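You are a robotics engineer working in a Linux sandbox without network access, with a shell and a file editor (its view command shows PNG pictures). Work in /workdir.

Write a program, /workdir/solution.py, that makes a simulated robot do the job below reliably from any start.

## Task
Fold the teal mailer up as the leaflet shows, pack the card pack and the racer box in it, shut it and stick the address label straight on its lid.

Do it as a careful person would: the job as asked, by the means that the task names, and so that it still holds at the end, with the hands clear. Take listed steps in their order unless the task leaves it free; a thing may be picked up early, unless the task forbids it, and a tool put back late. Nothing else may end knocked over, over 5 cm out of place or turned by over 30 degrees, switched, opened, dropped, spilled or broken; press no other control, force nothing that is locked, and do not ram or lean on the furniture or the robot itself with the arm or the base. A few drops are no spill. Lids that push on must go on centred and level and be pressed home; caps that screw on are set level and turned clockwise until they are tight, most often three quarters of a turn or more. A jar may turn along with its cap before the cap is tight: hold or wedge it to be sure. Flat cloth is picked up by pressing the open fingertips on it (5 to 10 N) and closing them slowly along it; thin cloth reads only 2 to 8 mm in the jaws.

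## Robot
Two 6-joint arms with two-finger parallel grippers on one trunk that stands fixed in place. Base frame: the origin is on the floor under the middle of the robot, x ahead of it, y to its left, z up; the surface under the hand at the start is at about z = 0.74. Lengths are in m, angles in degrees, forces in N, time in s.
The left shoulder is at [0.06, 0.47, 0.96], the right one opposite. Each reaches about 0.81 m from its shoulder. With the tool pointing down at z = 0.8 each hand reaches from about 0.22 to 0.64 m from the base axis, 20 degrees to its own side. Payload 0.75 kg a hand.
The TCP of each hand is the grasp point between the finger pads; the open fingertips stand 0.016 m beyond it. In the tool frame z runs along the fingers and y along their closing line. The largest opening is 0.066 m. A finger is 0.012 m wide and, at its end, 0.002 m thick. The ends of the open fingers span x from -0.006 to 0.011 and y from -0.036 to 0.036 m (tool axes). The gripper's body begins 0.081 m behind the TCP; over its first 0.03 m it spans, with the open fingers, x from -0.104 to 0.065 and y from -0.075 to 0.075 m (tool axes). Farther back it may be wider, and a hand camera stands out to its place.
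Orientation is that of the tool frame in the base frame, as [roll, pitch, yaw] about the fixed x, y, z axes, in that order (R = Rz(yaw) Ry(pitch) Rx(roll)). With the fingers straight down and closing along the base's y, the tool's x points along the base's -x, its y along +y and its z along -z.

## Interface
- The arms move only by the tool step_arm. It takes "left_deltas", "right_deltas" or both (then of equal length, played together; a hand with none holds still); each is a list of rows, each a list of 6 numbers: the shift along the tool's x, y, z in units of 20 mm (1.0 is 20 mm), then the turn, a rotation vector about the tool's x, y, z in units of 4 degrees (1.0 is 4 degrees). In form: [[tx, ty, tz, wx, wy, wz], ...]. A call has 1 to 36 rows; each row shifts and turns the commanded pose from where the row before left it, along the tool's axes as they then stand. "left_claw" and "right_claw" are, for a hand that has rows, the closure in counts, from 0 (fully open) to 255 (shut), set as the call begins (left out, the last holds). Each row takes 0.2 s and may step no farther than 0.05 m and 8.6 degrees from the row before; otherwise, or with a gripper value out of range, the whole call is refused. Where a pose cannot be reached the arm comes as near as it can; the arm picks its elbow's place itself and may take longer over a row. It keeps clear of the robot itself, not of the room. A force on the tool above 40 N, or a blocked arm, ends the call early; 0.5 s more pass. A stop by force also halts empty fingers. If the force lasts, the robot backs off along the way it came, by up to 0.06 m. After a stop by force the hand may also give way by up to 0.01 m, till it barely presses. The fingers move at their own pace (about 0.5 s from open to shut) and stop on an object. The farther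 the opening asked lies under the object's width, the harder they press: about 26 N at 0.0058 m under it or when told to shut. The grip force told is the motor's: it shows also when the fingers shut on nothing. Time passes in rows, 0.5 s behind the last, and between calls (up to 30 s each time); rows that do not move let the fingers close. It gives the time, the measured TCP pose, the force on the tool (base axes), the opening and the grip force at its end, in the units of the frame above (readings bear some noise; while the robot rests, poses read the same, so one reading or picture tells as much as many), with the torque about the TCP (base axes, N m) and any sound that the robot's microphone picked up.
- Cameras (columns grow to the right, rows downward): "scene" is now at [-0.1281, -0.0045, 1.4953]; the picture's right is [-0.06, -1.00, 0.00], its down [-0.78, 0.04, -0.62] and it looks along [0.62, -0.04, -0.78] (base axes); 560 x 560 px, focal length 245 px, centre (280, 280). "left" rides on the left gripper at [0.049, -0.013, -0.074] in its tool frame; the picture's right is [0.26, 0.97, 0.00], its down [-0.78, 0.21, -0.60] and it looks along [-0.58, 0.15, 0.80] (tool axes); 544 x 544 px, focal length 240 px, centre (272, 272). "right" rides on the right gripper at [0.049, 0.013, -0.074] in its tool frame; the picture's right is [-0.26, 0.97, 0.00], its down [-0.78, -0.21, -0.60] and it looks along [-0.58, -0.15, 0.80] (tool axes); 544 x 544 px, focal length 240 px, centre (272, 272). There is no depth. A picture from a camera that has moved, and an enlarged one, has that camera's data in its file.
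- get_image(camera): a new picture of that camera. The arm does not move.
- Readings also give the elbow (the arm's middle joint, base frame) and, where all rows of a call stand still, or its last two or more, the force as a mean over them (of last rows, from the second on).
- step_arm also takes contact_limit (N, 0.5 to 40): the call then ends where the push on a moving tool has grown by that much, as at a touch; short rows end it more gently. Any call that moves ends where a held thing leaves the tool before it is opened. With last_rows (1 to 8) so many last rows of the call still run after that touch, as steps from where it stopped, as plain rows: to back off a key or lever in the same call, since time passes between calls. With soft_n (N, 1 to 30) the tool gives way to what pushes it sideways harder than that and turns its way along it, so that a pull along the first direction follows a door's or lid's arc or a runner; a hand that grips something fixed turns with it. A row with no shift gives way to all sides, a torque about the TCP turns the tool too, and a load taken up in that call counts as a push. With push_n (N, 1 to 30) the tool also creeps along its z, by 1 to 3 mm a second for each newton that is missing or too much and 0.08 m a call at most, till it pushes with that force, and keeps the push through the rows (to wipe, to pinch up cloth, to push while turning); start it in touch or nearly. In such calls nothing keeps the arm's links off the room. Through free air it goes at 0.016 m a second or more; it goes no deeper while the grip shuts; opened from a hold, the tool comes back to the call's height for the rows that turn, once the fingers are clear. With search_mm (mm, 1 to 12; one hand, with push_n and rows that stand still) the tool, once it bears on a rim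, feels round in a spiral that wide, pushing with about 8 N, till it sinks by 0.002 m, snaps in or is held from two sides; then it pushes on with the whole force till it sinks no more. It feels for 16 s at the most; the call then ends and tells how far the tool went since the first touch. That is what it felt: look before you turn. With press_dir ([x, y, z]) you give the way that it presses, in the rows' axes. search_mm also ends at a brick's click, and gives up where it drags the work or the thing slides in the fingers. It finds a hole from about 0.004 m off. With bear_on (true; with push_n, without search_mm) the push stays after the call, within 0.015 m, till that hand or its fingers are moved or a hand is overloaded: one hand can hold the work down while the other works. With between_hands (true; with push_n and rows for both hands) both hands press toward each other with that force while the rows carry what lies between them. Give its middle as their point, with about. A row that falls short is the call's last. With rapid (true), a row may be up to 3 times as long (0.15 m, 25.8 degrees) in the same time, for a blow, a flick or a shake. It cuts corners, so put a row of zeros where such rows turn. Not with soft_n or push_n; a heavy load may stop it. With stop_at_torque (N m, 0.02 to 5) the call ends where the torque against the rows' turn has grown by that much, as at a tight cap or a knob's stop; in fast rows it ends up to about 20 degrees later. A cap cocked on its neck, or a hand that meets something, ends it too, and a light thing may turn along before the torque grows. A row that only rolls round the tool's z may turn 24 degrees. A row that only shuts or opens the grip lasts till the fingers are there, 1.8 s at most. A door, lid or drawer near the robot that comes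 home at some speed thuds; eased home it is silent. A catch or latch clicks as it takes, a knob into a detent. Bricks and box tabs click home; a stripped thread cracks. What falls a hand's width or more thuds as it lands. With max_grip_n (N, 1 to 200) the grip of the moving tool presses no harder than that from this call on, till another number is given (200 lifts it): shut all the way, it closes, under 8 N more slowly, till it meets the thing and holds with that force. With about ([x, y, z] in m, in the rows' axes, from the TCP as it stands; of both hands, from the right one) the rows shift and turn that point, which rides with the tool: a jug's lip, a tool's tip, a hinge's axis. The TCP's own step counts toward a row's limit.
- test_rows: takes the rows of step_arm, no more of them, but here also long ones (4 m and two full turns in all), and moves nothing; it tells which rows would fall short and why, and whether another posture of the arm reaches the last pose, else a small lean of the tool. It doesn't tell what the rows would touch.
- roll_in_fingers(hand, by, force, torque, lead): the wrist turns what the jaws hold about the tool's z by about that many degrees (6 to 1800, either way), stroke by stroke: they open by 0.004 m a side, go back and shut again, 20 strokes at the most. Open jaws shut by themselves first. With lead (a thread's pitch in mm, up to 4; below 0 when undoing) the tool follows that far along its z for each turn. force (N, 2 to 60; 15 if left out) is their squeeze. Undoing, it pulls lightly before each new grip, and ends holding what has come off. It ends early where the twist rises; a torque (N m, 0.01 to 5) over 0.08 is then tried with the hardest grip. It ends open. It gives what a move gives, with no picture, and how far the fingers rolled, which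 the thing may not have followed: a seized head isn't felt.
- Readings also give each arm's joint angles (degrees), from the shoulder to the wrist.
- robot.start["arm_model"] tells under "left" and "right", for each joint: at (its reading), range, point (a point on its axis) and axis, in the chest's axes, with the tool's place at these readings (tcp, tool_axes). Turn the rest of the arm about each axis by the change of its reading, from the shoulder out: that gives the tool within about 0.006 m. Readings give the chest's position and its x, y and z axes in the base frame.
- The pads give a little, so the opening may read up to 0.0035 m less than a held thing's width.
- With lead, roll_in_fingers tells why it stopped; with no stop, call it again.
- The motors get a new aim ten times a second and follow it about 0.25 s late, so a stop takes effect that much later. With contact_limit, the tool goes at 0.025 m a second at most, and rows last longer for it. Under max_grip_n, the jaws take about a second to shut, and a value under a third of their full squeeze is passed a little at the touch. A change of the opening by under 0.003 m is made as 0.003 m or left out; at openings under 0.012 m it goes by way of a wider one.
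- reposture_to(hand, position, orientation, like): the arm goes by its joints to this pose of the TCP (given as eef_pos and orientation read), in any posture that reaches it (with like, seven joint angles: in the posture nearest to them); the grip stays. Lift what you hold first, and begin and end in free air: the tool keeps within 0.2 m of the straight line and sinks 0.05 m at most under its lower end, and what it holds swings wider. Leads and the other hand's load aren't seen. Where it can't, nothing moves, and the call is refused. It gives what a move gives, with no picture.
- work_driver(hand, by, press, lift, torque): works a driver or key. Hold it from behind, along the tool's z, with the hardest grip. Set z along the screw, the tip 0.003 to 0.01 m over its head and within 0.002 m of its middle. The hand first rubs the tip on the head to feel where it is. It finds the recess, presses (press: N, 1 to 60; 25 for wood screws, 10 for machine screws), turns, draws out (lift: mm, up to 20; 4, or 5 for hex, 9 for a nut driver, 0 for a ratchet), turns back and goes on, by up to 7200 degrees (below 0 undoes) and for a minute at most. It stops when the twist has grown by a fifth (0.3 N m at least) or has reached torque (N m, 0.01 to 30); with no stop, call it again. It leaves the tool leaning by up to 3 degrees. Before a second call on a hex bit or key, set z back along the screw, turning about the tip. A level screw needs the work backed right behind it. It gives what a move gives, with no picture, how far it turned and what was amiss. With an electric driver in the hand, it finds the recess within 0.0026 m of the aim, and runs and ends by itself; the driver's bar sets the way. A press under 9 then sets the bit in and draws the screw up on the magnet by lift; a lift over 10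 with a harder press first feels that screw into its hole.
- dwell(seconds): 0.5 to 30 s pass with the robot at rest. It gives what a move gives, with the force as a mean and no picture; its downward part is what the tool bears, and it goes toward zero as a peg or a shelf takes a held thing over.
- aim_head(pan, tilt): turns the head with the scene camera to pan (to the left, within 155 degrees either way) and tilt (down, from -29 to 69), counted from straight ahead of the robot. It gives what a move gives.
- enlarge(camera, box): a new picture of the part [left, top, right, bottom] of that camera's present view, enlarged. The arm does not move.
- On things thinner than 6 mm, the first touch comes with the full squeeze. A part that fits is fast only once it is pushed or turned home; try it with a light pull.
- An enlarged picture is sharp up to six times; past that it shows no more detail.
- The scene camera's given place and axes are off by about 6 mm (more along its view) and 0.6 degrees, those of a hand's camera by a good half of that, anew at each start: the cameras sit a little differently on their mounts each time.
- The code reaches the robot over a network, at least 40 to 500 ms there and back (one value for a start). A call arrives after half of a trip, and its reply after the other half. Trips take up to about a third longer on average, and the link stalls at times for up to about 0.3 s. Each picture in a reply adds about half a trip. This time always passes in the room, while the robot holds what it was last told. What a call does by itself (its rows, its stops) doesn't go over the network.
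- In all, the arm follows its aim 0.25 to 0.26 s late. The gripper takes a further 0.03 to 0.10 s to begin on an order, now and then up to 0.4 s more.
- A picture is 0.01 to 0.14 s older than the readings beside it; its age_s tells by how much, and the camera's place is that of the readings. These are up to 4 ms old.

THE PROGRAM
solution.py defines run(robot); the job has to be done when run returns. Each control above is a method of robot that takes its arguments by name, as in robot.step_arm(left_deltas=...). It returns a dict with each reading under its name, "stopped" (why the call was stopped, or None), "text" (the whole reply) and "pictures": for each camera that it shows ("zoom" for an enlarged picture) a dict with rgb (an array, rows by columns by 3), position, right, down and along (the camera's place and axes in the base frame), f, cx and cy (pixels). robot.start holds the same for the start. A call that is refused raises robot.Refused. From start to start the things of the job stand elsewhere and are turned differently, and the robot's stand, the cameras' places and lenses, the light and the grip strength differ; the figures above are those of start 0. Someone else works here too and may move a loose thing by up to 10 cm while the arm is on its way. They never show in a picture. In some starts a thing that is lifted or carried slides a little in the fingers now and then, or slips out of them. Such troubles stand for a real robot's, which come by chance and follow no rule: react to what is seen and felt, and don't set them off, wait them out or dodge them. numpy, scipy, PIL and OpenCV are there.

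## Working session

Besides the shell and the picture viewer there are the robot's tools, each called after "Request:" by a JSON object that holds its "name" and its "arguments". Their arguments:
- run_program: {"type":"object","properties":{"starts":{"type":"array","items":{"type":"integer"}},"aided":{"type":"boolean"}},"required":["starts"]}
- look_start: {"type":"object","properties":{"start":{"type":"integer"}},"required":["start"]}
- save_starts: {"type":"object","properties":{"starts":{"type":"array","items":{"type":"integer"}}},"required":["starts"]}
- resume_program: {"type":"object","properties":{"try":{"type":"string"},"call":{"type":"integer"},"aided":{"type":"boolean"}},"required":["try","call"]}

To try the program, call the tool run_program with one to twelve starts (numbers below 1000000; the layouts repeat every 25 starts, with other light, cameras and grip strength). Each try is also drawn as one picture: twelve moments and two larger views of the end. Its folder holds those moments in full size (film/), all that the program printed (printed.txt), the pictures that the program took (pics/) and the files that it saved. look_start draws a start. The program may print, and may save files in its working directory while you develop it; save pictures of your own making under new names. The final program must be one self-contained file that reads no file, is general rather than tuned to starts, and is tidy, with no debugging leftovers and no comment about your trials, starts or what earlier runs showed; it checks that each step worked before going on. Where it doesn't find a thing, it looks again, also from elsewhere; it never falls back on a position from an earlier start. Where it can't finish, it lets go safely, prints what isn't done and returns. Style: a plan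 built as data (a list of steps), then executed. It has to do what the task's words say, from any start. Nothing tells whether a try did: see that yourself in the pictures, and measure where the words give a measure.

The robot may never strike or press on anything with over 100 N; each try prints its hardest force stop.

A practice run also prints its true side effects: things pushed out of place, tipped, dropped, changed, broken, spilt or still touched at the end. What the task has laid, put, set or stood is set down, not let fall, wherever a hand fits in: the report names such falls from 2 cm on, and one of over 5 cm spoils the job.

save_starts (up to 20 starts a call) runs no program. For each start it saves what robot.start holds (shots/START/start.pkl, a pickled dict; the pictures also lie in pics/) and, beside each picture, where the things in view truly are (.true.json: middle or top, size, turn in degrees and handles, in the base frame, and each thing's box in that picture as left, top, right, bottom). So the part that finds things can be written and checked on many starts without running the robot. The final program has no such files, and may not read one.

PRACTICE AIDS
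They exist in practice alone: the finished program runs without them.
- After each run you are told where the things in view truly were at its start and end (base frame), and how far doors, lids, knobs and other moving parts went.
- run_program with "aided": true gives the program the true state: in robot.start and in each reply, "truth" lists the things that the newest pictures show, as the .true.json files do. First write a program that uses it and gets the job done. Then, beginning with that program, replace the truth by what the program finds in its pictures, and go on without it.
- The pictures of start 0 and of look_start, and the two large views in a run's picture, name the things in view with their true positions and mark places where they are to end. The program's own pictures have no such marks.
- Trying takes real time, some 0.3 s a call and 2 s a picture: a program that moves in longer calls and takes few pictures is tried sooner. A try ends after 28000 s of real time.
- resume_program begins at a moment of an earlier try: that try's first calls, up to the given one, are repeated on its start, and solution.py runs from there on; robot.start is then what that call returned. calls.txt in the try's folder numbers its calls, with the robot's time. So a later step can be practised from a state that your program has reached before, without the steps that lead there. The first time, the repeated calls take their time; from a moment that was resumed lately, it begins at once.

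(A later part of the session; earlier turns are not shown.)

View /workdir/v/m0.png

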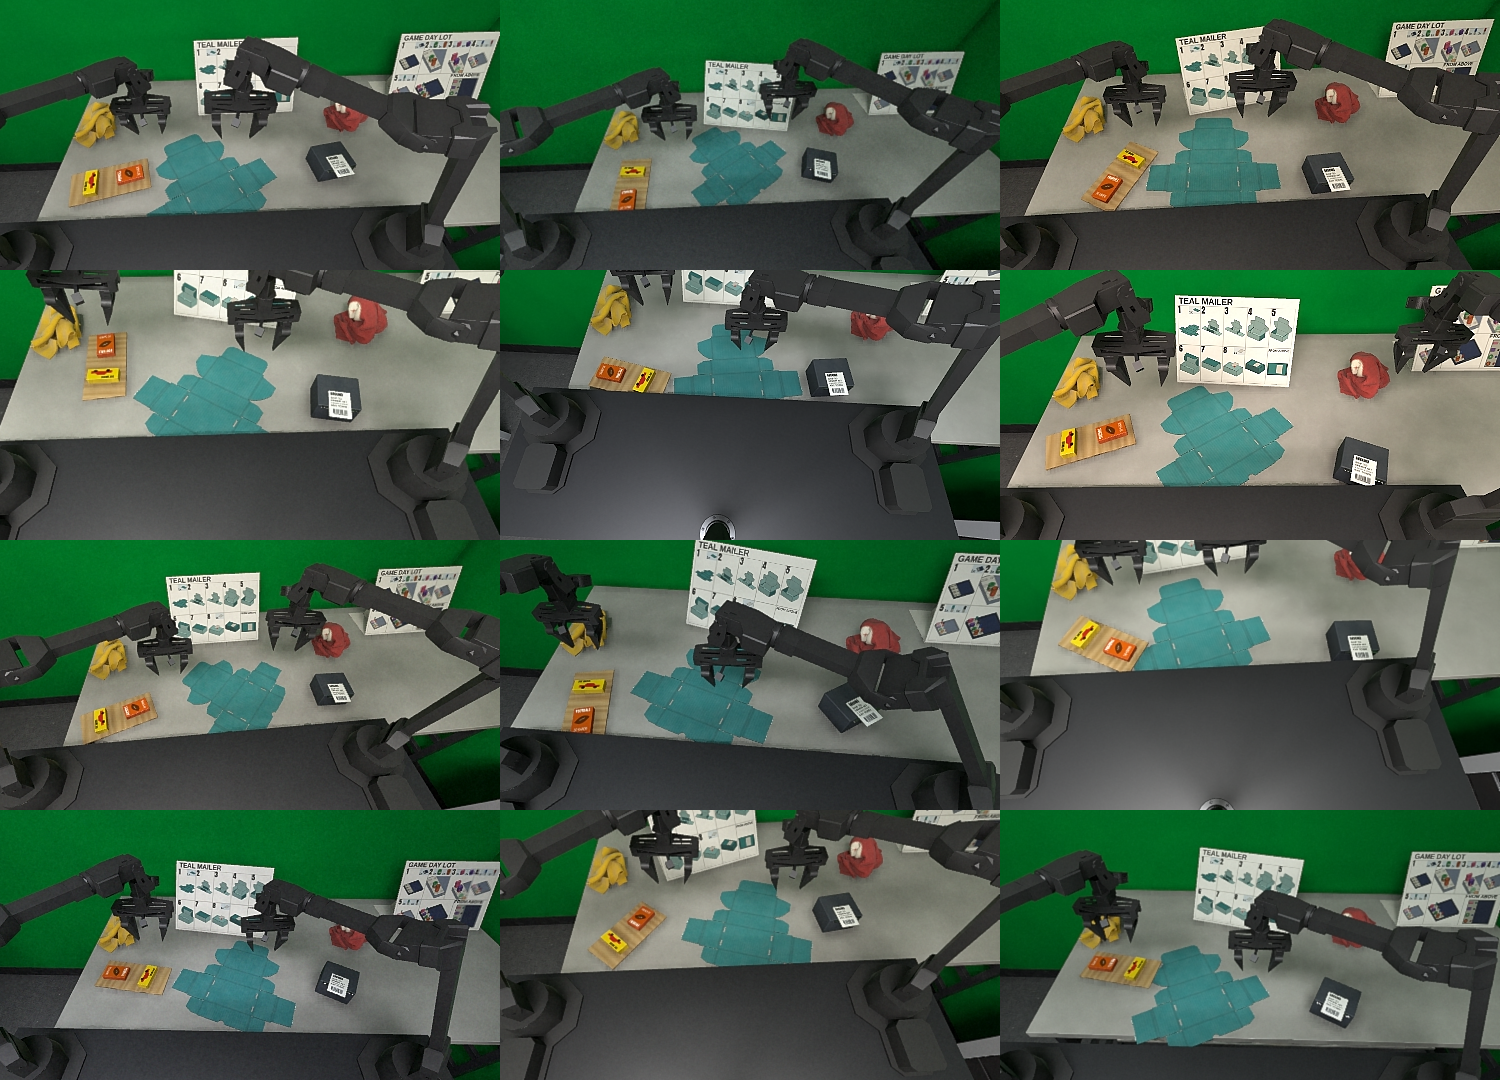

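View /workdir/v/m1.png

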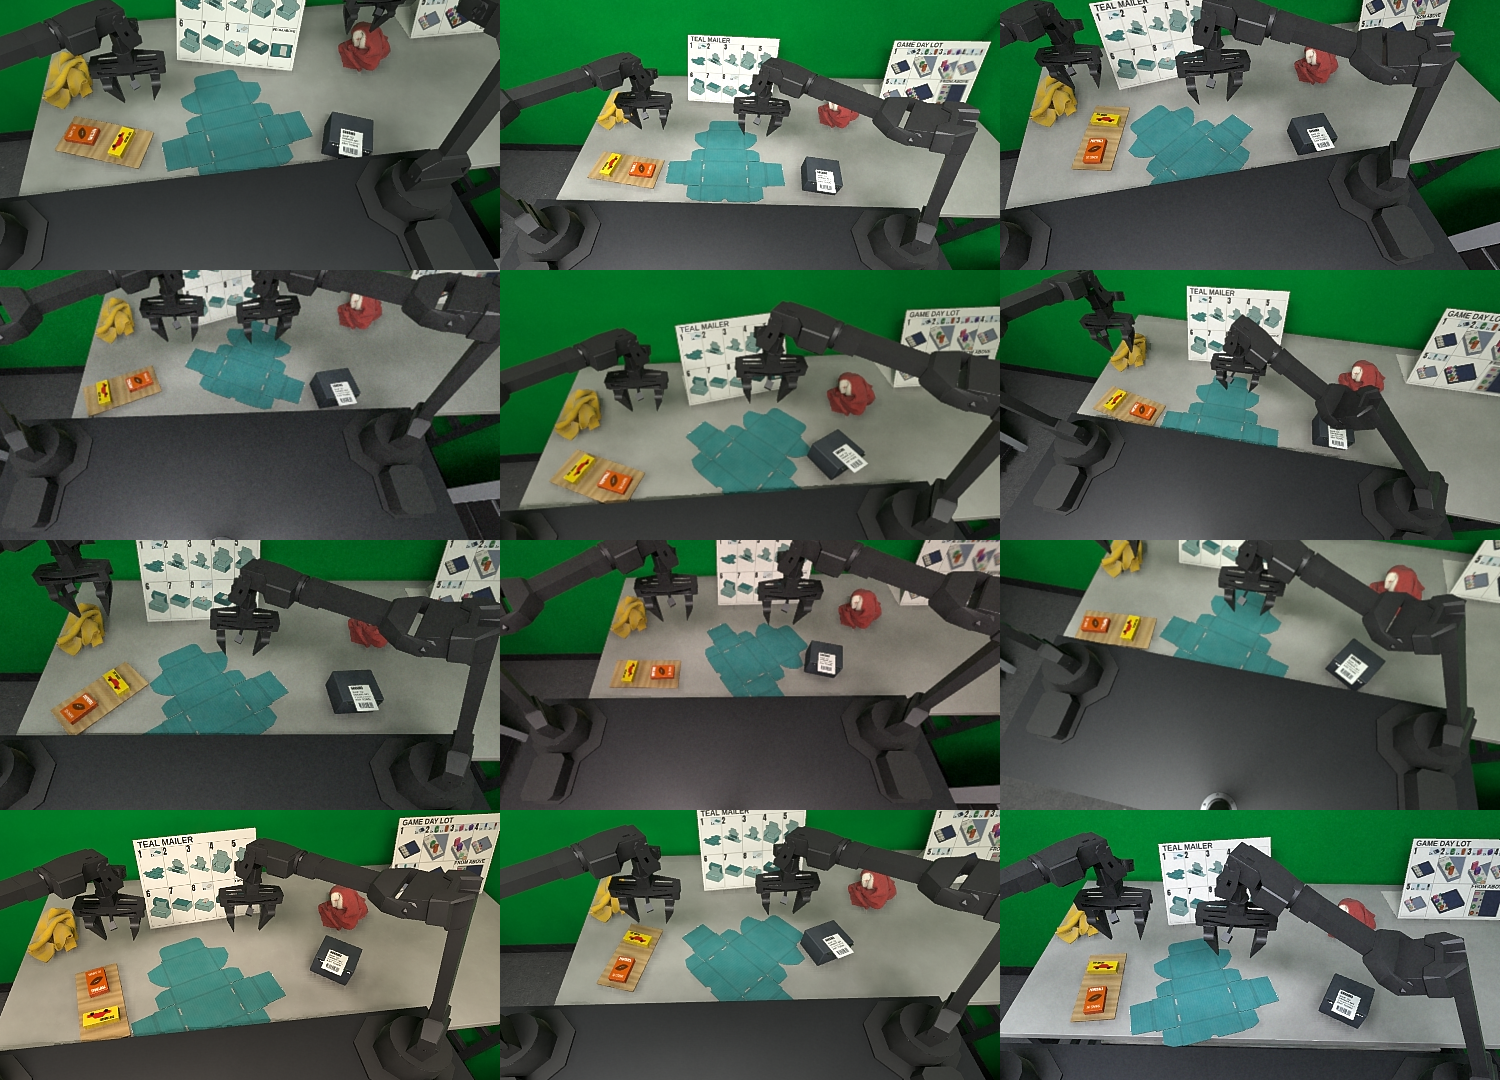

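```bash
cd /workdir; cat > solution.py <<'E'
import numpy as np, cv2, json
def run(robot):
    print([k for k in dir(robot) if not k.startswith('_')])
    for x in robot.start.get('truth',[]): print(x)
    def sv(n,r,c='zoom'):
        p=r['pictures'][c]
        print(n,p['rgb'].shape,{k:v for k,v in p.items() if k!='rgb'})
        cv2.imwrite(n+'.png',p['rgb'][:,:,::-1])
    sv('leaf',robot.enlarge(camera='scene',box=[230,150,370,255]))
    sv('leafa',robot.enlarge(camera='scene',box=[232,160,302,210]))
    sv('leafb',robot.enlarge(camera='scene',box=[295,160,365,210]))
    sv('leafc',robot.enlarge(camera='scene',box=[232,200,302,250]))
    sv('leafd',robot.enlarge(camera='scene',box=[295,200,365,250]))
    sv('blank',robot.enlarge(camera='scene',box=[190,230,370,360]))
    sv('feed',robot.enlarge(camera='scene',box=[380,280,460,360]))
    r=robot.get_image(camera='scene'); print(r['text'], r.keys())
    r=robot.step_arm(left_deltas=[[0,0,0,0,0,0]]); print(r['text'], r.keys(), r['pictures'].keys())
    print(r.get('truth'))
E
```

```text
(no output)
```

Request:
{"name": "run_program", "arguments": {"starts": [5], "aided": true}}

```text
start 5: the program ran to its end; ended at 3 s after 9 calls; force stops 0; side effects: none; picture: runs/003_start5/film.png
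truly, at the start (base frame, m): teal mailer middle [0.348, -0.025, 0.741], turned -57.0 degrees; card pack middle [0.404, 0.353, 0.758], turned 23.0 degrees; teal mailer inside top [0.352, -0.023, 0.743], turned -57.0 degrees; racer box middle [0.36, 0.475, 0.76], turned 16.0 degrees; address label middle [0.227, -0.384, 0.815], turned -113.0 degrees; label feeder middle [0.265, -0.4, 0.777], turned -113.0 degrees; teal mailer left back ear middle [0.359, 0.119, 0.741], turned to 0.0 degrees (shut 90.0, open 0.0); teal mailer left wall top middle [0.26, 0.11, 0.741], turned to 0.0 degrees (shut 90.0, open 0.0); teal mailer left inner wall middle [0.24, 0.14, 0.741], turned to 0.0 degrees (shut 90.0, open 0.0); teal mailer left outer wall middle [0.279, 0.081, 0.741], turned to -0.0 degrees (shut 90.0, open 0.0); teal mailer left lid wing middle [0.438, 0.161, 0.741], turned to 0.0 degrees (shut 90.0, open 0.0); red t-shirt middle [0.653, -0.541, 0.772], its own corners (two of the hem, then the upper outer ends) [[0.574, -0.545, 0.741], [0.646, -0.537, 0.741], [0.702, -0.639, 0.741], [0.598, -0.464, 0.741]], the middle of its top edge [0.737, -0.564, 0.745], 20% lying open; teal mailer left front ear middle [0.212, 0.023, 0.741], turned to -0.0 degrees (shut 90.0, open 0.0); teal mailer back wall middle [0.423, 0.024, 0.741], turned to -0.0 degrees (shut 90.0, open 0.0); teal mailer lid middle [0.496, 0.072, 0.741], turned to -0.0 degrees (shut 90.0, open 0.0); teal mailer right inner wall middle [0.457, -0.19, 0.741], turned to 0.0 degrees (shut 90.0, open 0.0)
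truly, at the end (base frame, m): teal mailer middle [0.348, -0.025, 0.741], turned -57.0 degrees; card pack middle [0.404, 0.353, 0.758], turned 23.0 degrees; teal mailer inside top [0.352, -0.023, 0.743], turned -57.0 degrees; racer box middle [0.36, 0.475, 0.76], turned 16.0 degrees; address label middle [0.227, -0.384, 0.815], turned -113.0 degrees; label feeder middle [0.265, -0.4, 0.777], turned -113.0 degrees; teal mailer left back ear middle [0.359, 0.119, 0.741], turned to 0.0 degrees (shut 90.0, open 0.0); teal mailer left wall top middle [0.26, 0.11, 0.741], turned to 0.0 degrees (shut 90.0, open 0.0); teal mailer left inner wall middle [0.24, 0.14, 0.741], turned to 0.0 degrees (shut 90.0, open 0.0); teal mailer left outer wall middle [0.279, 0.081, 0.741], turned to -0.0 degrees (shut 90.0, open 0.0); teal mailer left lid wing middle [0.438, 0.161, 0.741], turned to 0.0 degrees (shut 90.0, open 0.0); red t-shirt middle [0.653, -0.541, 0.772], its own corners (two of the hem, then the upper outer ends) [[0.574, -0.545, 0.741], [0.646, -0.537, 0.741], [0.702, -0.639, 0.741], [0.598, -0.464, 0.741]], the middle of its top edge [0.737, -0.564, 0.745], 20% lying open; teal mailer left front ear middle [0.212, 0.023, 0.741], turned to -0.0 degrees (shut 90.0, open 0.0); teal mailer back wall middle [0.423, 0.024, 0.741], turned to -0.0 degrees (shut 90.0, open 0.0); teal mailer lid middle [0.496, 0.072, 0.741], turned to -0.0 degrees (shut 90.0, open 0.0); teal mailer right inner wall middle [0.457, -0.19, 0.741], turned to 0.0 degrees (shut 90.0, open 0.0)
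truly, parts that move: teal mailer left back ear turns from 90 (shut) to 0 (open) degrees: 0 at the start, 0 to 0 on the way, 0 at the end; teal mailer left wall top turns from 90 (shut) to 0 (open) degrees: 0 at the start, 0 to 0 on the way, 0 at the end; teal mailer left inner wall turns from 90 (shut) to 0 (open) degrees: 0 at the start, 0 to 0 on the way, 0 at the end; teal mailer left outer wall turns from 90 (shut) to 0 (open) degrees: -0 at the start, -0 to -0 on the way, -0 at the end; teal mailer left lid wing turns from 90 (shut) to 0 (open) degrees: 0 at the start, 0 to 0 on the way, 0 at the end; teal mailer left front ear turns from 90 (shut) to 0 (open) degrees: -0 at the start, -0 to -0 on the way, -0 at the end; teal mailer back wall turns from 90 (shut) to 0 (open) degrees: -0 at the start, -0 to -0 on the way, -0 at the end; teal mailer lid turns from 90 (shut) to 0 (open) degrees: -0 at the start, -0 to -0 on the way, -0 at the end
9, 0.771]}, {'name': 'address label', 'centre': [0.227, -0.384, 0.815], 'size': [0.059, 0.083, 0.0], 'yaw': -113.0, 'tilt': 0, 'foot_top_z': [0.814, 0.816]}, {'name': 'label feeder', 'centre': [0.265, -0.4, 0.777], 'size': [0.12, 0.118, 0.075], 'yaw': -113.0, 'tilt': 0, 'foot_top_z': [0.74, 0.815]}, {'name': 'teal mailer left back ear', 'centre': [0.359, 0.119, 0.741], 'handles': [[0.345, 0.134, 0.741]], 'moves': 'turns', 'axis': [0.84, 0.55, 0.0], 'pivot': [0.374, 0.1, 0.741], 'now': 0.0, 'shut_open': [90.0, 0.0]}, {'name': 'teal mailer left wall top', 'centre': [0.26, 0.11, 0.741], 'moves': 'turns', 'axis': [0.84, 0.55, 0.0], 'pivot': [0.262, 0.108, 0.741], 'now': 0.0, 'shut_open': [90.0, 0.0]}, {'name': 'teal mailer left inner wall', 'centre': [0.24, 0.14, 0.741], 'handles': [[0.227, 0.16, 0.741]], 'moves': 'turns', 'axis':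 [0.84, 0.55, 0.0], 'pivot': [0.258, 0.113, 0.741], 'now': 0.0, 'shut_open': [90.0, 0.0]}, {'name': 'teal mailer left outer wall', 'centre': [0.279, 0.081, 0.741], 'moves': 'turns', 'axis': [0.84, 0.55, 0.0], 'pivot': [0.297, 0.053, 0.741], 'now': -0.0, 'shut_open': [90.0, 0.0]}, {'name': 'teal mailer left lid wing', 'centre': [0.438, 0.161, 0.741], 'handles': [[0.434, 0.187, 0.741]], 'moves': 'turns', 'axis': [0.84, 0.55, 0.0], 'pivot': [0.45, 0.14, 0.741], 'now': 0.0, 'shut_open': [90.0, 0.0]}, {'name': 'red t-shirt', 'centre': [0.653, -0.541, 0.772], 'corners': [[0.552, -0.49, 0.744], [0.7, -0.658, 0.748], [0.752, -0.585, 0.742], [0.582, -0.441, 0.743]], 'top_z': 0.851, 'own_corners': [[0.574, -0.545, 0.741], [0.646, -0.537, 0.741], [0.702, -0.639, 0.741], [0.598, -0.464, 0.741]], 'lies_open': 0.2, 'neck': [0.737, -0.564, 0.745]}, {'name': 'teal mailer left front ear', 'centre': [0.212, 0.023, 0.741], 'handles': [[0.205, 0.042, 0.741]], 'moves': 'turns', 'axis': [0.84, 0.55, 0.0], 'pivot': [0.224, 0.001, 0.741], 'now': -0.0, 'shut_open': [90.0, 0.0]}, {'name': 'teal mailer back wall', 'centre': [0.423, 0.024, 0.741], 'moves': 'turns', 'axis': [0.55, -0.84, 0.0], 'pivot': [0.396, 0.006, 0.741], 'now': -0.0, 'shut_open': [90.0, 0.0]}, {'name': 'teal mailer lid', 'centre': [0.496, 0.072, 0.741], 'moves': 'turns', 'axis': [0.55, -0.84, 0.0], 'pivot': [0.45, 0.042, 0.741], 'now': -0.0, 'shut_open': [90.0, 0.0]}, {'name': 'teal mailer right inner wall', 'centre': [0.457, -0.19, 0.741], 'handles': [[0.47, -0.21, 0.741]], 'moves': 'turns', 'axis': [-0.84, -0.55, 0.0], 'pivot': [0.439, -0.163, 0.741], 'now': 0.0, 'shut_open': [90.0, 0.0]}]
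```

```bash
cd /workdir; ls runs/003_start5 runs/003_start5/*/; cut -c1-700 runs/003_start5/printed.txt | grep -v "^{'name" | head -70; cat runs/003_start5/calls.txt
```

```text
runs/003_start5:
blank.png
calls.txt
feed.png
film
film.png
leaf.png
leafa.png
leafb.png
leafc.png
leafd.png
pics
printed.txt
solution.py

runs/003_start5/film/:
00_0s.png
01_0s.png
02_0s.png
03_2s.png
04_2s.png
05_2s.png
06_2s.png
07_2s.png
08_2s.png
09_3s.png
10_3s.png
11_3s.png

runs/003_start5/pics/:
000_left.json
000_left.png
000_right.json
000_right.png
000_scene.json
000_scene.png
001_zoom.json
001_zoom.png
002_zoom.json
002_zoom.png
003_zoom.json
003_zoom.png
004_zoom.json
004_zoom.png
005_zoom.json
005_zoom.png
006_zoom.json
006_zoom.png
007_zoom.json
007_zoom.png
008_scene.json
008_scene.png
['Refused', 'start']
leaf (560, 560, 3) {'position': array([-1.2800e-01, -1.3000e-03,  1.4951e+00]), 'right': array([-0.0165, -0.9999,  0.    ]), 'down': array([-0.7854,  0.013 , -0.6189]), 'along': array([ 0.6188, -0.0102, -0.7855]), 'f': 1118.7, 'cx': 200.0, 'cy': 590.0, 'age_s': 0.024}
leafa (560, 560, 3) {'position': array([-1.2800e-01, -1.3000e-03,  1.4951e+00]), 'right': array([-0.0165, -0.9999,  0.    ]), 'down': array([-0.7854,  0.013 , -0.6189]), 'along': array([ 0.6188, -0.0102, -0.7855]), 'f': 2237.5, 'cx': 384.0, 'cy': 1040.0, 'age_s': 0.027}
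leafb (560, 560, 3) {'position': array([-1.2800e-01, -1.3000e-03,  1.4951e+00]), 'right': array([-0.0165, -0.9999,  0.    ]), 'down': array([-0.7854,  0.013 , -0.6189]), 'along': array([ 0.6188, -0.0102, -0.7855]), 'f': 2237.5, 'cx': -120.0, 'cy': 1040.0, 'age_s': 0.03}
leafc (560, 560, 3) {'position': array([-1.2800e-01, -1.3000e-03,  1.4951e+00]), 'right': array([-0.0165, -0.9999,  0.    ]), 'down': array([-0.7854,  0.013 , -0.6189]), 'along': array([ 0.6188, -0.0102, -0.7855]), 'f': 2237.5, 'cx': 384.0, 'cy': 720.0, 'age_s': 0.043}
leafd (560, 560, 3) {'position': array([-1.2800e-01, -1.3000e-03,  1.4951e+00]), 'right': array([-0.0165, -0.9999,  0.    ]), 'down': array([-0.7854,  0.013 , -0.6189]), 'along': array([ 0.6188, -0.0102, -0.7855]), 'f': 2237.5, 'cx': -120.0, 'cy': 720.0, 'age_s': 0.035}
blank (560, 560, 3) {'position': array([-1.2800e-01, -1.3000e-03,  1.4951e+00]), 'right': array([-0.0165, -0.9999,  0.    ]), 'down': array([-0.7854,  0.013 , -0.6189]), 'along': array([ 0.6188, -0.0102, -0.7855]), 'f': 870.1, 'cx': 280.0, 'cy': 233.3, 'age_s': 0.025}
feed (560, 560, 3) {'position': array([-1.2800e-01, -1.3000e-03,  1.4951e+00]), 'right': array([-0.0165, -0.9999,  0.    ]), 'down': array([-0.7854,  0.013 , -0.6189]), 'along': array([ 0.6188, -0.0102, -0.7855]), 'f': 1957.8, 'cx': -700.0, 'cy': 0.0, 'age_s': 0.051}
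taken dict_keys(['stopped', 'text', 'taken', 'truth', 'pictures'])
clock: 3.0
left_eef_pos: [0.3125, 0.165, 1.0783]
left_orientation: [179.4, -0.6, 179.9]
left_force: [-0.5, -0.1, 0.0]
left_mean force: [-0.16, -0.32, -0.4]
left_ft_torque: [0.04, -0.07, 0.03]
left_width: 0.066
left_grip_force: 0.2
left_joint angles: [50.3, 7.9, 0.0, 76.6, 0.1, 96.4, 50.2]
left_elbow: [0.1238, 0.3929, 1.2491]
right_eef_pos: [0.3949, -0.4696, 1.035]
right_orientation: [-179.9, -0.8, -180.0]
right_force: [1.3, -0.2, 1.6]
right_mean force: [1.03, 0.08, 1.43]
right_ft_torque: [0.0, 0.16, 0.04]
right_width: 0.066
right_grip_force: 0.0
right_joint angles: [0.1, -3.9, 0.0, 99.3, -0.1, 85.4, 0.1]
right_elbow: [0.099, -0.47, 1.263]
left joints allow a turn about the tool's z of: [220.0, -120.0]
chest position: [-0.0, 0.0, 0.96]
chest axes: [[1.0, 0.0, 0.0], [0.0, 1.0, 0.0], [0.0, 0.0, 1.0]]
head pan, tilt: [-0.9, 51.8] dict_keys(['stopped', 'text', 'clock', 'left_eef_pos', 'left_orientation', 'left_force', 'left_mean force', 'left_ft_torque', 'left_width', 'left_grip_force', 'left_joint angles', 'left_elbow', 'right_eef_pos', 'right_orientation', 'right_force', 'right_mean force', 'right_ft_torque', 'right_width', 'right_grip_force', 'right_joint angles', 'right_elbow', "left joints allow a turn about the tool's z of", 'chest position', 'chest axes', 'head pan, tilt', 'truth', 'pictures']) dict_keys([])
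[{'name': 'teal mailer', 'centre': [0.348, -0.025, 0.741], 'size': [0.186, 0.113, 0.003], 'yaw': -57.0, 'tilt': 0, 'foot_top_z': [0.74, 0.743]}, {'name': 'card pack', 'centre': [0.404, 0.353, 0.758], 'size': [0.056, 0.09, 0.018], 'yaw': 23.0, 'tilt': 0, 'foot_top_z': [0.749, 0.767]}, {'name': 'teal mailer inside', 'top': [0.352, -0.023, 0.743], 'size': [0.142, 0.086], 'yaw': -57.0}, {'name': 'racer box', 'centre': [0.36, 0.475, 0.76], 'size': [0.095, 0.04, 0.022], 'yaw': 16.0, 'tilt': 0, 'foot_top_z': [0.749, 0.771]}, {'name': 'address label', 'centre': [0.227, -0.384, 0.815], 'size': [0.059, 0.083, 0.0], 'yaw': -113.0, 'tilt': 0, 'foot_top_z': [0.814, 0.816]}, {'name': 'label feeder', 'cent
1 0.1 s enlarge
2 0.4 s enlarge
3 0.7 s enlarge
4 0.9 s enlarge
5 1.2 s enlarge
6 1.5 s enlarge
7 1.8 s enlarge
8 2.0 s get_image
9 3.0 s step_arm
```

View /workdir/runs/003_start5/film.png

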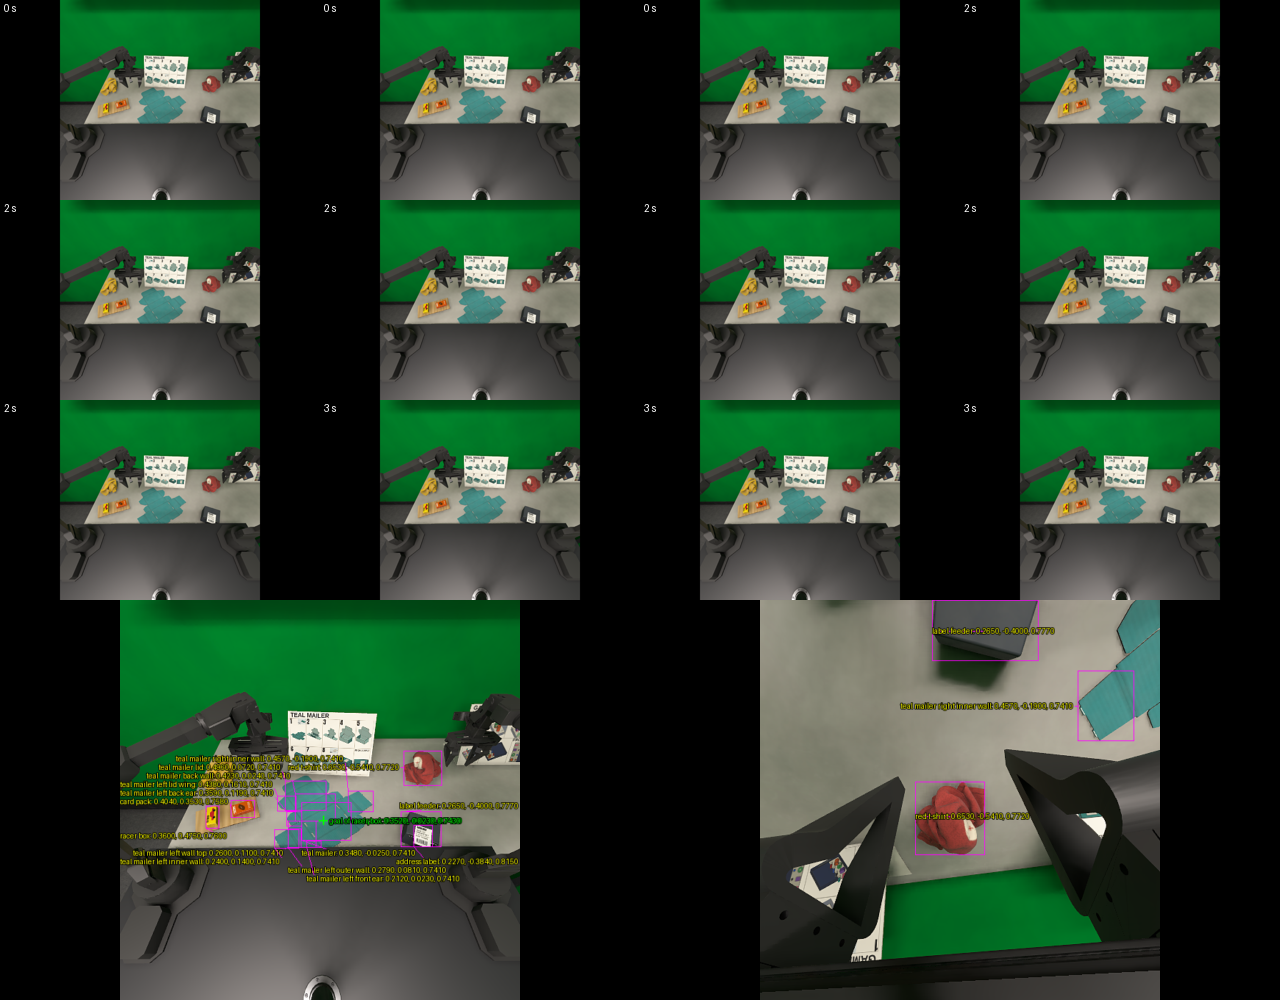

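```bash
cd /workdir/runs/003_start5; python3 -c "
import cv2,numpy as np
r=lambda n:cv2.imread(n+'.png')
cv2.imwrite('../../v/a.png',np.vstack([np.hstack([r('leafa'),r('leafb')]),np.hstack([r('leafc'),r('leafd')])]))
cv2.imwrite('../../v/b.png',np.hstack([r('blank'),r('feed')]))"
```

```text
(no output)
```

View /workdir/v/a.png

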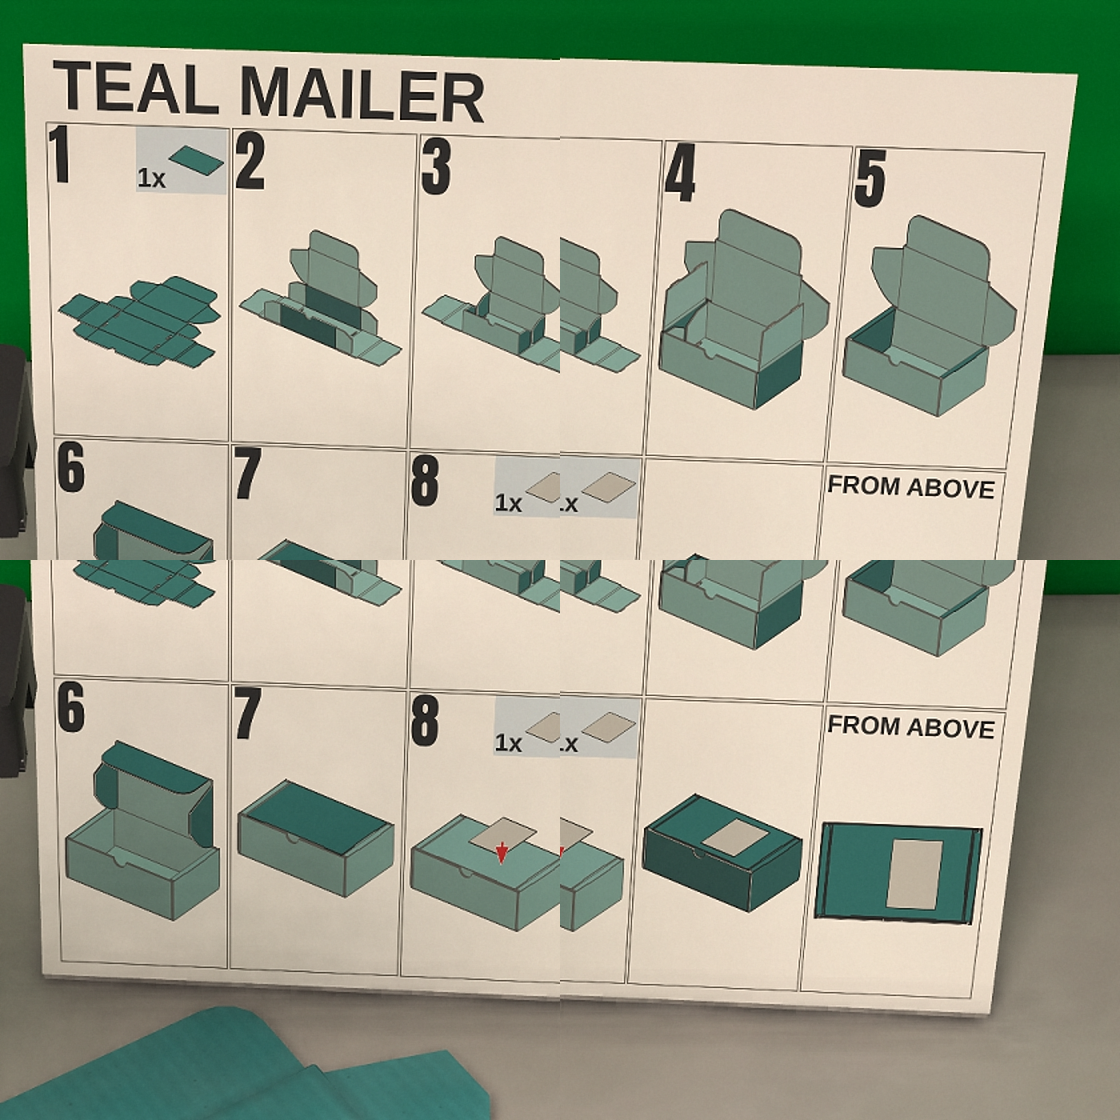

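View /workdir/v/b.png

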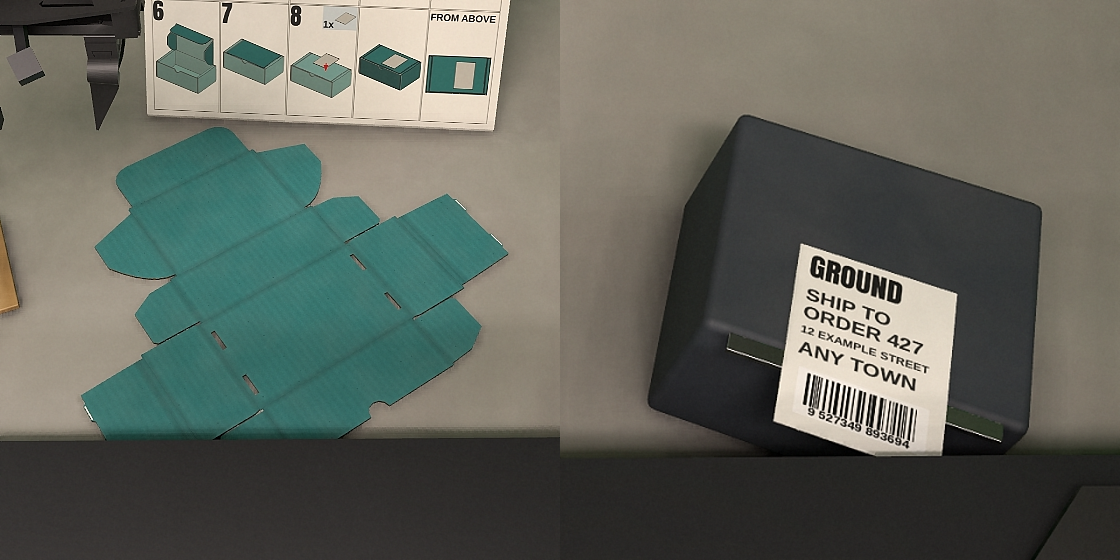

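```bash
cd /workdir; cat > tmp2.py <<'E'
import json,numpy as np
from collections import defaultdict
acc=defaultdict(lambda:defaultdict(list))
for s in range(25):
    T={}
    for c in ['scene','right','left']:
        for x in json.load(open(f'shots/{s}/pics/000_{c}.true.json'))['things']: T[x['name']]=x
    m=T['teal mailer']; c=np.array(m['centre'][:2])
    # refine yaw using far panels on the axis
    a=np.radians(m['yaw']+90)
    for n in ['teal mailer tuck flap','teal mailer lid','teal mailer back wall']:
        if n in T:
            d=np.array(T[n]['centre'][:2])-c; a=np.arctan2(d[1],d[0]); break
    R=np.array([[np.cos(a),np.sin(a)],[-np.sin(a),np.cos(a)]])
    for n,x in T.items():
        if n.startswith('teal mailer '):
            for k in ['centre','pivot','top']:
                if k in x: acc[n][k].append(R@(np.array(x[k][:2])-c))
            if 'handles' in x: acc[n]['h'].append(R@(np.array(x['handles'][0][:2])-c))
for n in sorted(acc):
    print(n[12:],{k:(np.round(np.mean(v,0)*1000,1).tolist(),len(v)) for k,v in acc[n].items()})
import pickle
for s in range(25):
    d=pickle.load(open(f'shots/{s}/start.pkl','rb'))
    p=d['pictures']
    print(s,d['left_eef_pos'],d['right_eef_pos'],d['head pan, tilt'],p['scene']['position'],p['scene']['f'],p['left']['f'],p['right']['f'],d['chest position'])
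E
python3 tmp2.py
```

```text
back wall {'centre': ([89.1, -0.0], 23), 'pivot': ([56.5, -0.1], 23)}
front wall {'centre': ([-88.6, -0.2], 18), 'pivot': ([-56.4, -0.0], 18)}
inside {'top': ([4.0, -0.0], 25)}
left back ear {'centre': ([87.6, 114.8], 20), 'pivot': ([89.6, 89.9], 20), 'h': ([83.5, 134.3], 20)}
left front ear {'centre': ([-87.6, 114.9], 11), 'pivot': ([-89.8, 89.9], 11), 'h': ([-83.7, 134.3], 11)}
left inner wall {'centre': ([0.0, 197.0], 15), 'pivot': ([-0.0, 165.0], 15), 'h': ([0.1, 221.4], 15)}
left lid wing {'centre': ([176.6, 105.9], 14), 'pivot': ([174.7, 82.0], 14), 'h': ([187.6, 130.0], 14)}
left outer wall {'centre': ([-0.2, 126.0], 15), 'pivot': ([-0.2, 93.2], 15)}
left wall top {'centre': ([0.0, 161.8], 15), 'pivot': ([0.1, 158.2], 15)}
lid {'centre': ([176.4, -0.0], 15), 'pivot': ([121.4, -0.1], 15)}
right back ear {'centre': ([87.6, -115.2], 17), 'pivot': ([89.8, -90.0], 17), 'h': ([83.8, -134.4], 17)}
right front ear {'centre': ([-87.6, -115.2], 18), 'pivot': ([-89.7, -90.0], 18), 'h': ([-83.7, -134.6], 18)}
right inner wall {'centre': ([-0.0, -197.4], 16), 'pivot': ([-0.1, -165.2], 16), 'h': ([0.0, -221.6], 16)}
right lid wing {'centre': ([176.6, -106.2], 11), 'pivot': ([174.9, -82.0], 11), 'h': ([187.9, -129.9], 11)}
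right outer wall {'centre': ([-0.0, -126.1], 21), 'pivot': ([0.1, -93.4], 21)}
right wall top {'centre': ([-0.1, -161.9], 22), 'pivot': ([-0.1, -158.3], 22)}
tuck flap {'centre': ([260.1, -0.0], 6), 'pivot': ([231.4, -0.1], 6), 'h': ([281.2, 0.2], 6)}
0 [0.3755, 0.1819, 0.9884] [0.2799, -0.0712, 1.0692] [-3.2, 51.7] [-0.1281 -0.0045  1.4953] 244.6 240.3 240.3 [0.0, 0.0001, 0.9601]
1 [0.3333, 0.1161, 1.0196] [0.3549, -0.22, 1.0658] [-2.8, 51.3] [-0.1276 -0.004   1.4958] 211.4 240.3 240.3 [0.0001, -0.0002, 0.96]
2 [0.3705, 0.191, 0.9916] [0.3323, -0.1177, 1.0505] [-3.8, 52.6] [-0.1292 -0.0052  1.494 ] 246.1 240.3 240.3 [0.0002, -0.0, 0.9599]
3 [0.34, 0.2427, 1.0654] [0.3359, -0.1064, 0.9809] [-1.5, 61.0] [-0.1388 -0.0018  1.4833] 284.4 240.3 240.3 [0.0001, -0.0001, 0.9599]
4 [0.3643, 0.2036, 1.0191] [0.2796, -0.0681, 0.9499] [3.0, 68.8] [-0.1491  0.0029  1.4747] 229.5 240.3 240.3 [0.0001, 0.0001, 0.96]
5 [0.3128, 0.1653, 1.0783] [0.395, -0.4696, 1.0351] [-0.9, 51.8] [-1.2800e-01 -1.3000e-03  1.4951e+00] 279.7 240.3 240.3 [-0.0, 0.0, 0.96]
6 [0.3371, 0.1011, 0.9753] [0.3364, -0.2479, 1.0514] [-5.7, 53.7] [-0.1304 -0.0077  1.4925] 219.3 240.3 240.3 [-0.0002, -0.0, 0.96]
7 [0.3523, 0.3911, 0.9887] [0.2865, 0.0219, 0.9482] [4.8, 54.7] [-0.1315  0.0063  1.4913] 277.9 240.3 240.3 [-0.0001, -0.0, 0.9598]
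8 [0.366, 0.2007, 0.9809] [0.3456, -0.0677, 1.0181] [-3.5, 68.8] [-0.1491 -0.0036  1.4747] 256.8 240.3 240.3 [0.0001, -0.0003, 0.96]
9 [0.3639, 0.2035, 1.0425] [0.3958, -0.1278, 0.9697] [1.0, 49.1] [-0.1254  0.0015  1.4989] 235.9 240.3 240.3 [-0.0001, 0.0, 0.9601]
10 [0.3384, 0.0995, 1.027] [0.3575, -0.2146, 0.9721] [-2.5, 62.3] [-0.1404 -0.0029  1.4817] 242.5 240.3 240.3 [-0.0001, 0.0002, 0.96]
11 [0.3789, 0.2842, 1.0381] [0.3425, -0.0801, 0.9734] [1.1, 48.1] [-1.2440e-01  1.5000e-03  1.5004e+00] 266.1 240.3 240.3 [-0.0, -0.0, 0.9599]
12 [0.3284, 0.1284, 0.9854] [0.4996, -0.4712, 0.9778] [-7.2, 59.7] [-0.1375 -0.0088  1.4849] 287.8 240.3 240.3 [0.0002, 0.0001, 0.9599]
13 [0.3494, 0.2284, 1.0102] [0.3403, -0.0901, 1.002] [1.5, 52.3] [-0.1287  0.002   1.4944] 225.1 240.3 240.3 [-0.0, 0.0002, 0.9601]
14 [0.4554, 0.261, 0.9746] [0.2788, -0.0736, 1.0461] [-10.9, 58.5] [-0.1369 -0.0135  1.4863] 250.5 240.3 240.3 [0.0001, -0.0001, 0.9601]
15 [0.3377, 0.1019, 1.0016] [0.3256, -0.1342, 0.9945] [-2.4, 65.1] [-0.144  -0.0026  1.4786] 228.5 240.3 240.3 [0.0001, 0.0001, 0.96]
16 [0.3832, 0.164, 0.9808] [0.3196, -0.1513, 1.0596] [-4.8, 48.6] [-0.1252 -0.0069  1.4997] 259.9 240.3 240.3 [0.0, -0.0002, 0.9601]
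17 [0.3525, 0.4292, 1.0057] [0.2855, 0.0405, 0.9747] [10.1, 59.2] [-0.1376  0.0123  1.4854] 214.7 240.3 240.3 [0.0001, 0.0001, 0.9598]
18 [0.3851, 0.2741, 1.0555] [0.3449, -0.0704, 0.9726] [0.2, 56.0] [-1.3260e-01  2.0000e-04  1.4896e+00] 281.1 240.3 240.3 [0.0, -0.0001, 0.96]
19 [0.3272, 0.1322, 1.0477] [0.3122, -0.1643, 1.0429] [-0.2, 62.7] [-1.4090e-01 -2.0000e-04  1.4812e+00] 214.0 240.3 240.3 [0.0, 0.0001, 0.96]
20 [0.3424, 0.3676, 1.0439] [0.2871, 0.023, 0.9731] [11.7, 68.5] [-0.1498  0.0118  1.4749] 245.9 240.3 240.3 [-0.0, -0.0001, 0.96]
21 [0.3793, 0.1734, 0.9851] [0.39, -0.1457, 0.9729] [-6.7, 50.9] [-0.1277 -0.0094  1.4964] 285.1 240.3 240.3 [0.0001, -0.0001, 0.9601]
22 [0.3171, 0.1556, 1.0221] [0.3763, -0.1786, 0.9831] [-1.3, 55.6] [-0.1322 -0.0017  1.49  ] 260.2 240.3 240.3 [-0.0, -0.0001, 0.9601]
23 [0.3458, 0.2345, 1.0569] [0.2882, -0.0203, 1.0693] [1.7, 48.0] [-0.1243  0.0025  1.5005] 284.6 240.3 240.3 [-0.0, -0.0001, 0.9599]
24 [0.3314, 0.1208, 0.9878] [0.3248, -0.1378, 1.0562] [-1.6, 50.1] [-0.1264 -0.0022  1.4974] 283.4 240.3 240.3 [-0.0001, -0.0, 0.9599]
```

```bash
mkdir -p /workdir/dev && cd /workdir/dev; cat > base.py <<'E'
import numpy as np, cv2, json, pickle, time
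from scipy.spatial.transform import Rotation as Rot
np.set_printoptions(precision=4, suppress=True, linewidth=200)
A=np.array
def rpy(o): return Rot.from_euler('xyz',o,degrees=True).as_matrix()
def rv(v): return Rot.from_rotvec(v).as_matrix()
def rot(ax,deg): ax=A(ax,float); return rv(ax/np.linalg.norm(ax)*np.radians(deg))
def logr(R): return Rot.from_matrix(R).as_rotvec()
def unit(v): v=A(v,float); return v/np.linalg.norm(v)
def T(R=np.eye(3),p=(0,0,0)):
    M=np.eye(4); M[:3,:3]=R; M[:3,3]=p; return M
inv=np.linalg.inv
def tf(M,p): return A(p,float)@M[:3,:3].T+M[:3,3]
def frame(z,y):
    z=unit(z); y=A(y,float); y=unit(y-z*(y@z)); return np.column_stack([np.cross(y,z),y,z])
DOWN=frame([0,0,-1],[0,1,0])
def interp(a,b,s):
    return T(a[:3,:3]@rv(s*logr(a[:3,:3].T@b[:3,:3])),a[:3,3]+s*(b[:3,3]-a[:3,3]))
def row(a,b):
    return [float(x) for x in np.r_[a[:3,:3].T@(b[:3,3]-a[:3,3])/0.02,np.degrees(logr(a[:3,:3].T@b[:3,:3]))/4]]
def nsteps(a,b,step,turn):
    return max(1,int(np.ceil(max(np.linalg.norm(b[:3,3]-a[:3,3])/step,np.degrees(np.linalg.norm(logr(a[:3,:3].T@b[:3,:3])))/turn)-1e-6)))
HANDS=('left','right')
class Bot:
    def __init__(s,robot):
        s.r=robot; s.last=robot.start; s.truth={}; s.note(robot.start); s.n=0
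        s.cmd={h:s.pose(h) for h in HANDS}; s.log=[]
    def note(s,r):
        if 'left_eef_pos' in r: s.last=r
        for x in r.get('truth') or []: s.truth[x['name'].replace('teal mailer ','')]=x
        s.now={x['name'].replace('teal mailer ',''):x for x in r.get('truth') or []}
        return r
    def pose(s,h): return T(rpy(s.last[h+'_orientation']),s.last[h+'_eef_pos'])
    def force(s,h): return A(s.last.get(h+'_mean force',s.last[h+'_force']))
    def move(s,left=None,right=None,step=0.035,turn=8,hold=0,lc=None,rc=None,**kw):
        W={h:(w if isinstance(w,list) else [w]) for h,w in (('left',left),('right',right)) if w is not None}
        for h,c in (('left',lc),('right',rc)):
            if c is not None and h not in W: W[h]=[s.cmd[h]]
        n=max(len(w) for w in W.values())
        P={h:[s.cmd[h]] for h in W}
        for i in range(n):
            tg={h:W[h][min(i,len(W[h])-1)] for h in W}
            k=max(nsteps(P[h][-1],tg[h],step,turn) for h in W)
            for h in W:
                a=P[h][-1]; P[h]+=[interp(a,tg[h],(j+1)/k) for j in range(k)]
        for h in W: P[h]+=[P[h][-1]]*hold
        N=len(next(iter(P.values())))-1
        for i in range(0,N,36):
            a={}
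            for h in W:
                a[h+'_deltas']=[row(P[h][j],P[h][j+1]) for j in range(i,min(i+36,N))]
                c=lc if h=='left' else rc
                if c is not None: a[h+'_claw']=int(c)
            r=s.note(s.r.step_arm(**a,**kw))
            for h in W: s.cmd[h]=P[h][min(i+36,N)]
            if r['stopped']:
                print('STOP',r['stopped'])
                for h in W: s.cmd[h]=s.pose(h)
                break
        return r
    def show(s,tag,hs=HANDS):
        for h in hs:
            M=s.pose(h); C=s.cmd[h]
            print(f"{tag} t={s.last['clock']} {h[0]} p={M[:3,3]} e={np.round((M[:3,3]-C[:3,3])*1000,1)} r={np.round(np.degrees(logr(M[:3,:3]@C[:3,:3].T)),1)} F={s.force(h)} w={s.last[h+'_width']}")
    def angles(s):
        return ' '.join(f"{''.join(w[0] for w in k.split())}={x['now']:.0f}" for k,x in s.now.items() if 'now' in x)
    def pic(s,cam,name=None,box=None):
        r=s.note(s.r.enlarge(camera=cam,box=[int(round(b)) for b in box]) if box is not None else s.r.get_image(camera=cam))
        p=r['pictures']['zoom' if box is not None else cam]
        if name:
            cv2.imwrite(name+'.png',p['rgb'][:,:,::-1])
            pickle.dump(dict(cam={k:v for k,v in p.items() if k!='rgb'},last={k:v for k,v in s.last.items() if k not in('pictures','truth')},truth=s.now),open(name+'.pkl','wb'))
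        return p
def project(p,X):
    d=A(X,float)-p['position']; z=d@p['along']
    return np.stack([p['cx']+p['f']*(d@p['right'])/z,p['cy']+p['f']*(d@p['down'])/z],-1)
def zoom_at(b,X,size,name=None,cam='scene',ref=None):
    p=ref or b.r.start['pictures']['scene']
    c=project(p,X); h=size/2*p['f']/((A(X)-p['position'])@p['along'])
    c=np.clip(c,h,p['rgb'].shape[0]-h)
    return b.pic(cam,name,[c[0]-h,c[1]-h,c[0]+h,c[1]+h])
def true_frame(b):
    m=b.truth['teal mailer']; return T(rot([0,0,1],m['yaw']+90),[m['centre'][0],m['centre'][1],0.74])
E
cat > e1.py <<'E'
def run(robot):
    b=Bot(robot); M=true_frame(b)
    b.show('start')
    for i in range(3):
        b.move(left=b.cmd['left'],right=b.cmd['right']); b.show('zero')
    b.move(left=T(DOWN,[0.35,0.3,1.0]),right=T(DOWN,[0.35,-0.3,1.0])); b.show('park')
    for i in range(3):
        b.move(left=b.cmd['left'],right=b.cmd['right']); b.show('zero')
    for i in range(5):
        b.move(left=b.cmd['left']@T(p=[0,0,0.001])); b.show('small',['left'])
    zoom_at(b,tf(M,[0.08,0,0]),0.5,'whole')
    for i,(x,y) in enumerate([(0,0.12),(0,-0.12),(0.2,0.07),(0.2,-0.07)]):
        zoom_at(b,tf(M,[x,y,0]),0.26,f'part{i}')
    zoom_at(b,[0.35,0.3,1.05],0.25,'g0')
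    b.move(left=T(rot([0,0,1],-90)@DOWN,[0.35,0.1,0.95]),lc=255); b.show('a',['left'])
    zoom_at(b,[0.35,0.1,1.0],0.25,'g1')
    b.move(left=T(rot([0,1,0],-38)@DOWN,[0.35,0.1,1.0])); b.show('a',['left'])
    b.pic('left','h0')
    b.move(left=T(rot([0,1,0],36)@DOWN,[0.35,0.05,0.95])); b.show('a',['left'])
    b.pic('left','h1')
    zoom_at(b,[0.35,0.05,1.0],0.25,'g2')
    b.move(left=T(DOWN,[0.3,0.05,0.85])); b.show('a',['left'])
    b.pic('left','h2')
    zoom_at(b,[0.3,0.05,0.9],0.25,'g3')
    b.move(left=T(DOWN,[0.3,0.05,0.95]))
    b.move(left=T(rot([1,0,0],-60)@rot([0,0,1],-90)@DOWN,[0.35,0.05,0.9])); b.show('a',['left'])
    zoom_at(b,[0.35,0.1,0.93],0.25,'g4')
    print(b.last['text'])
E
cat > mk.sh <<'E'
#!/bin/bash
cd /workdir/dev; cat "$@" > ../solution.py; python3 -m py_compile ../solution.py && echo built
E
chmod +x mk.sh; ./mk.sh base.py e1.py
```

```text
built
```

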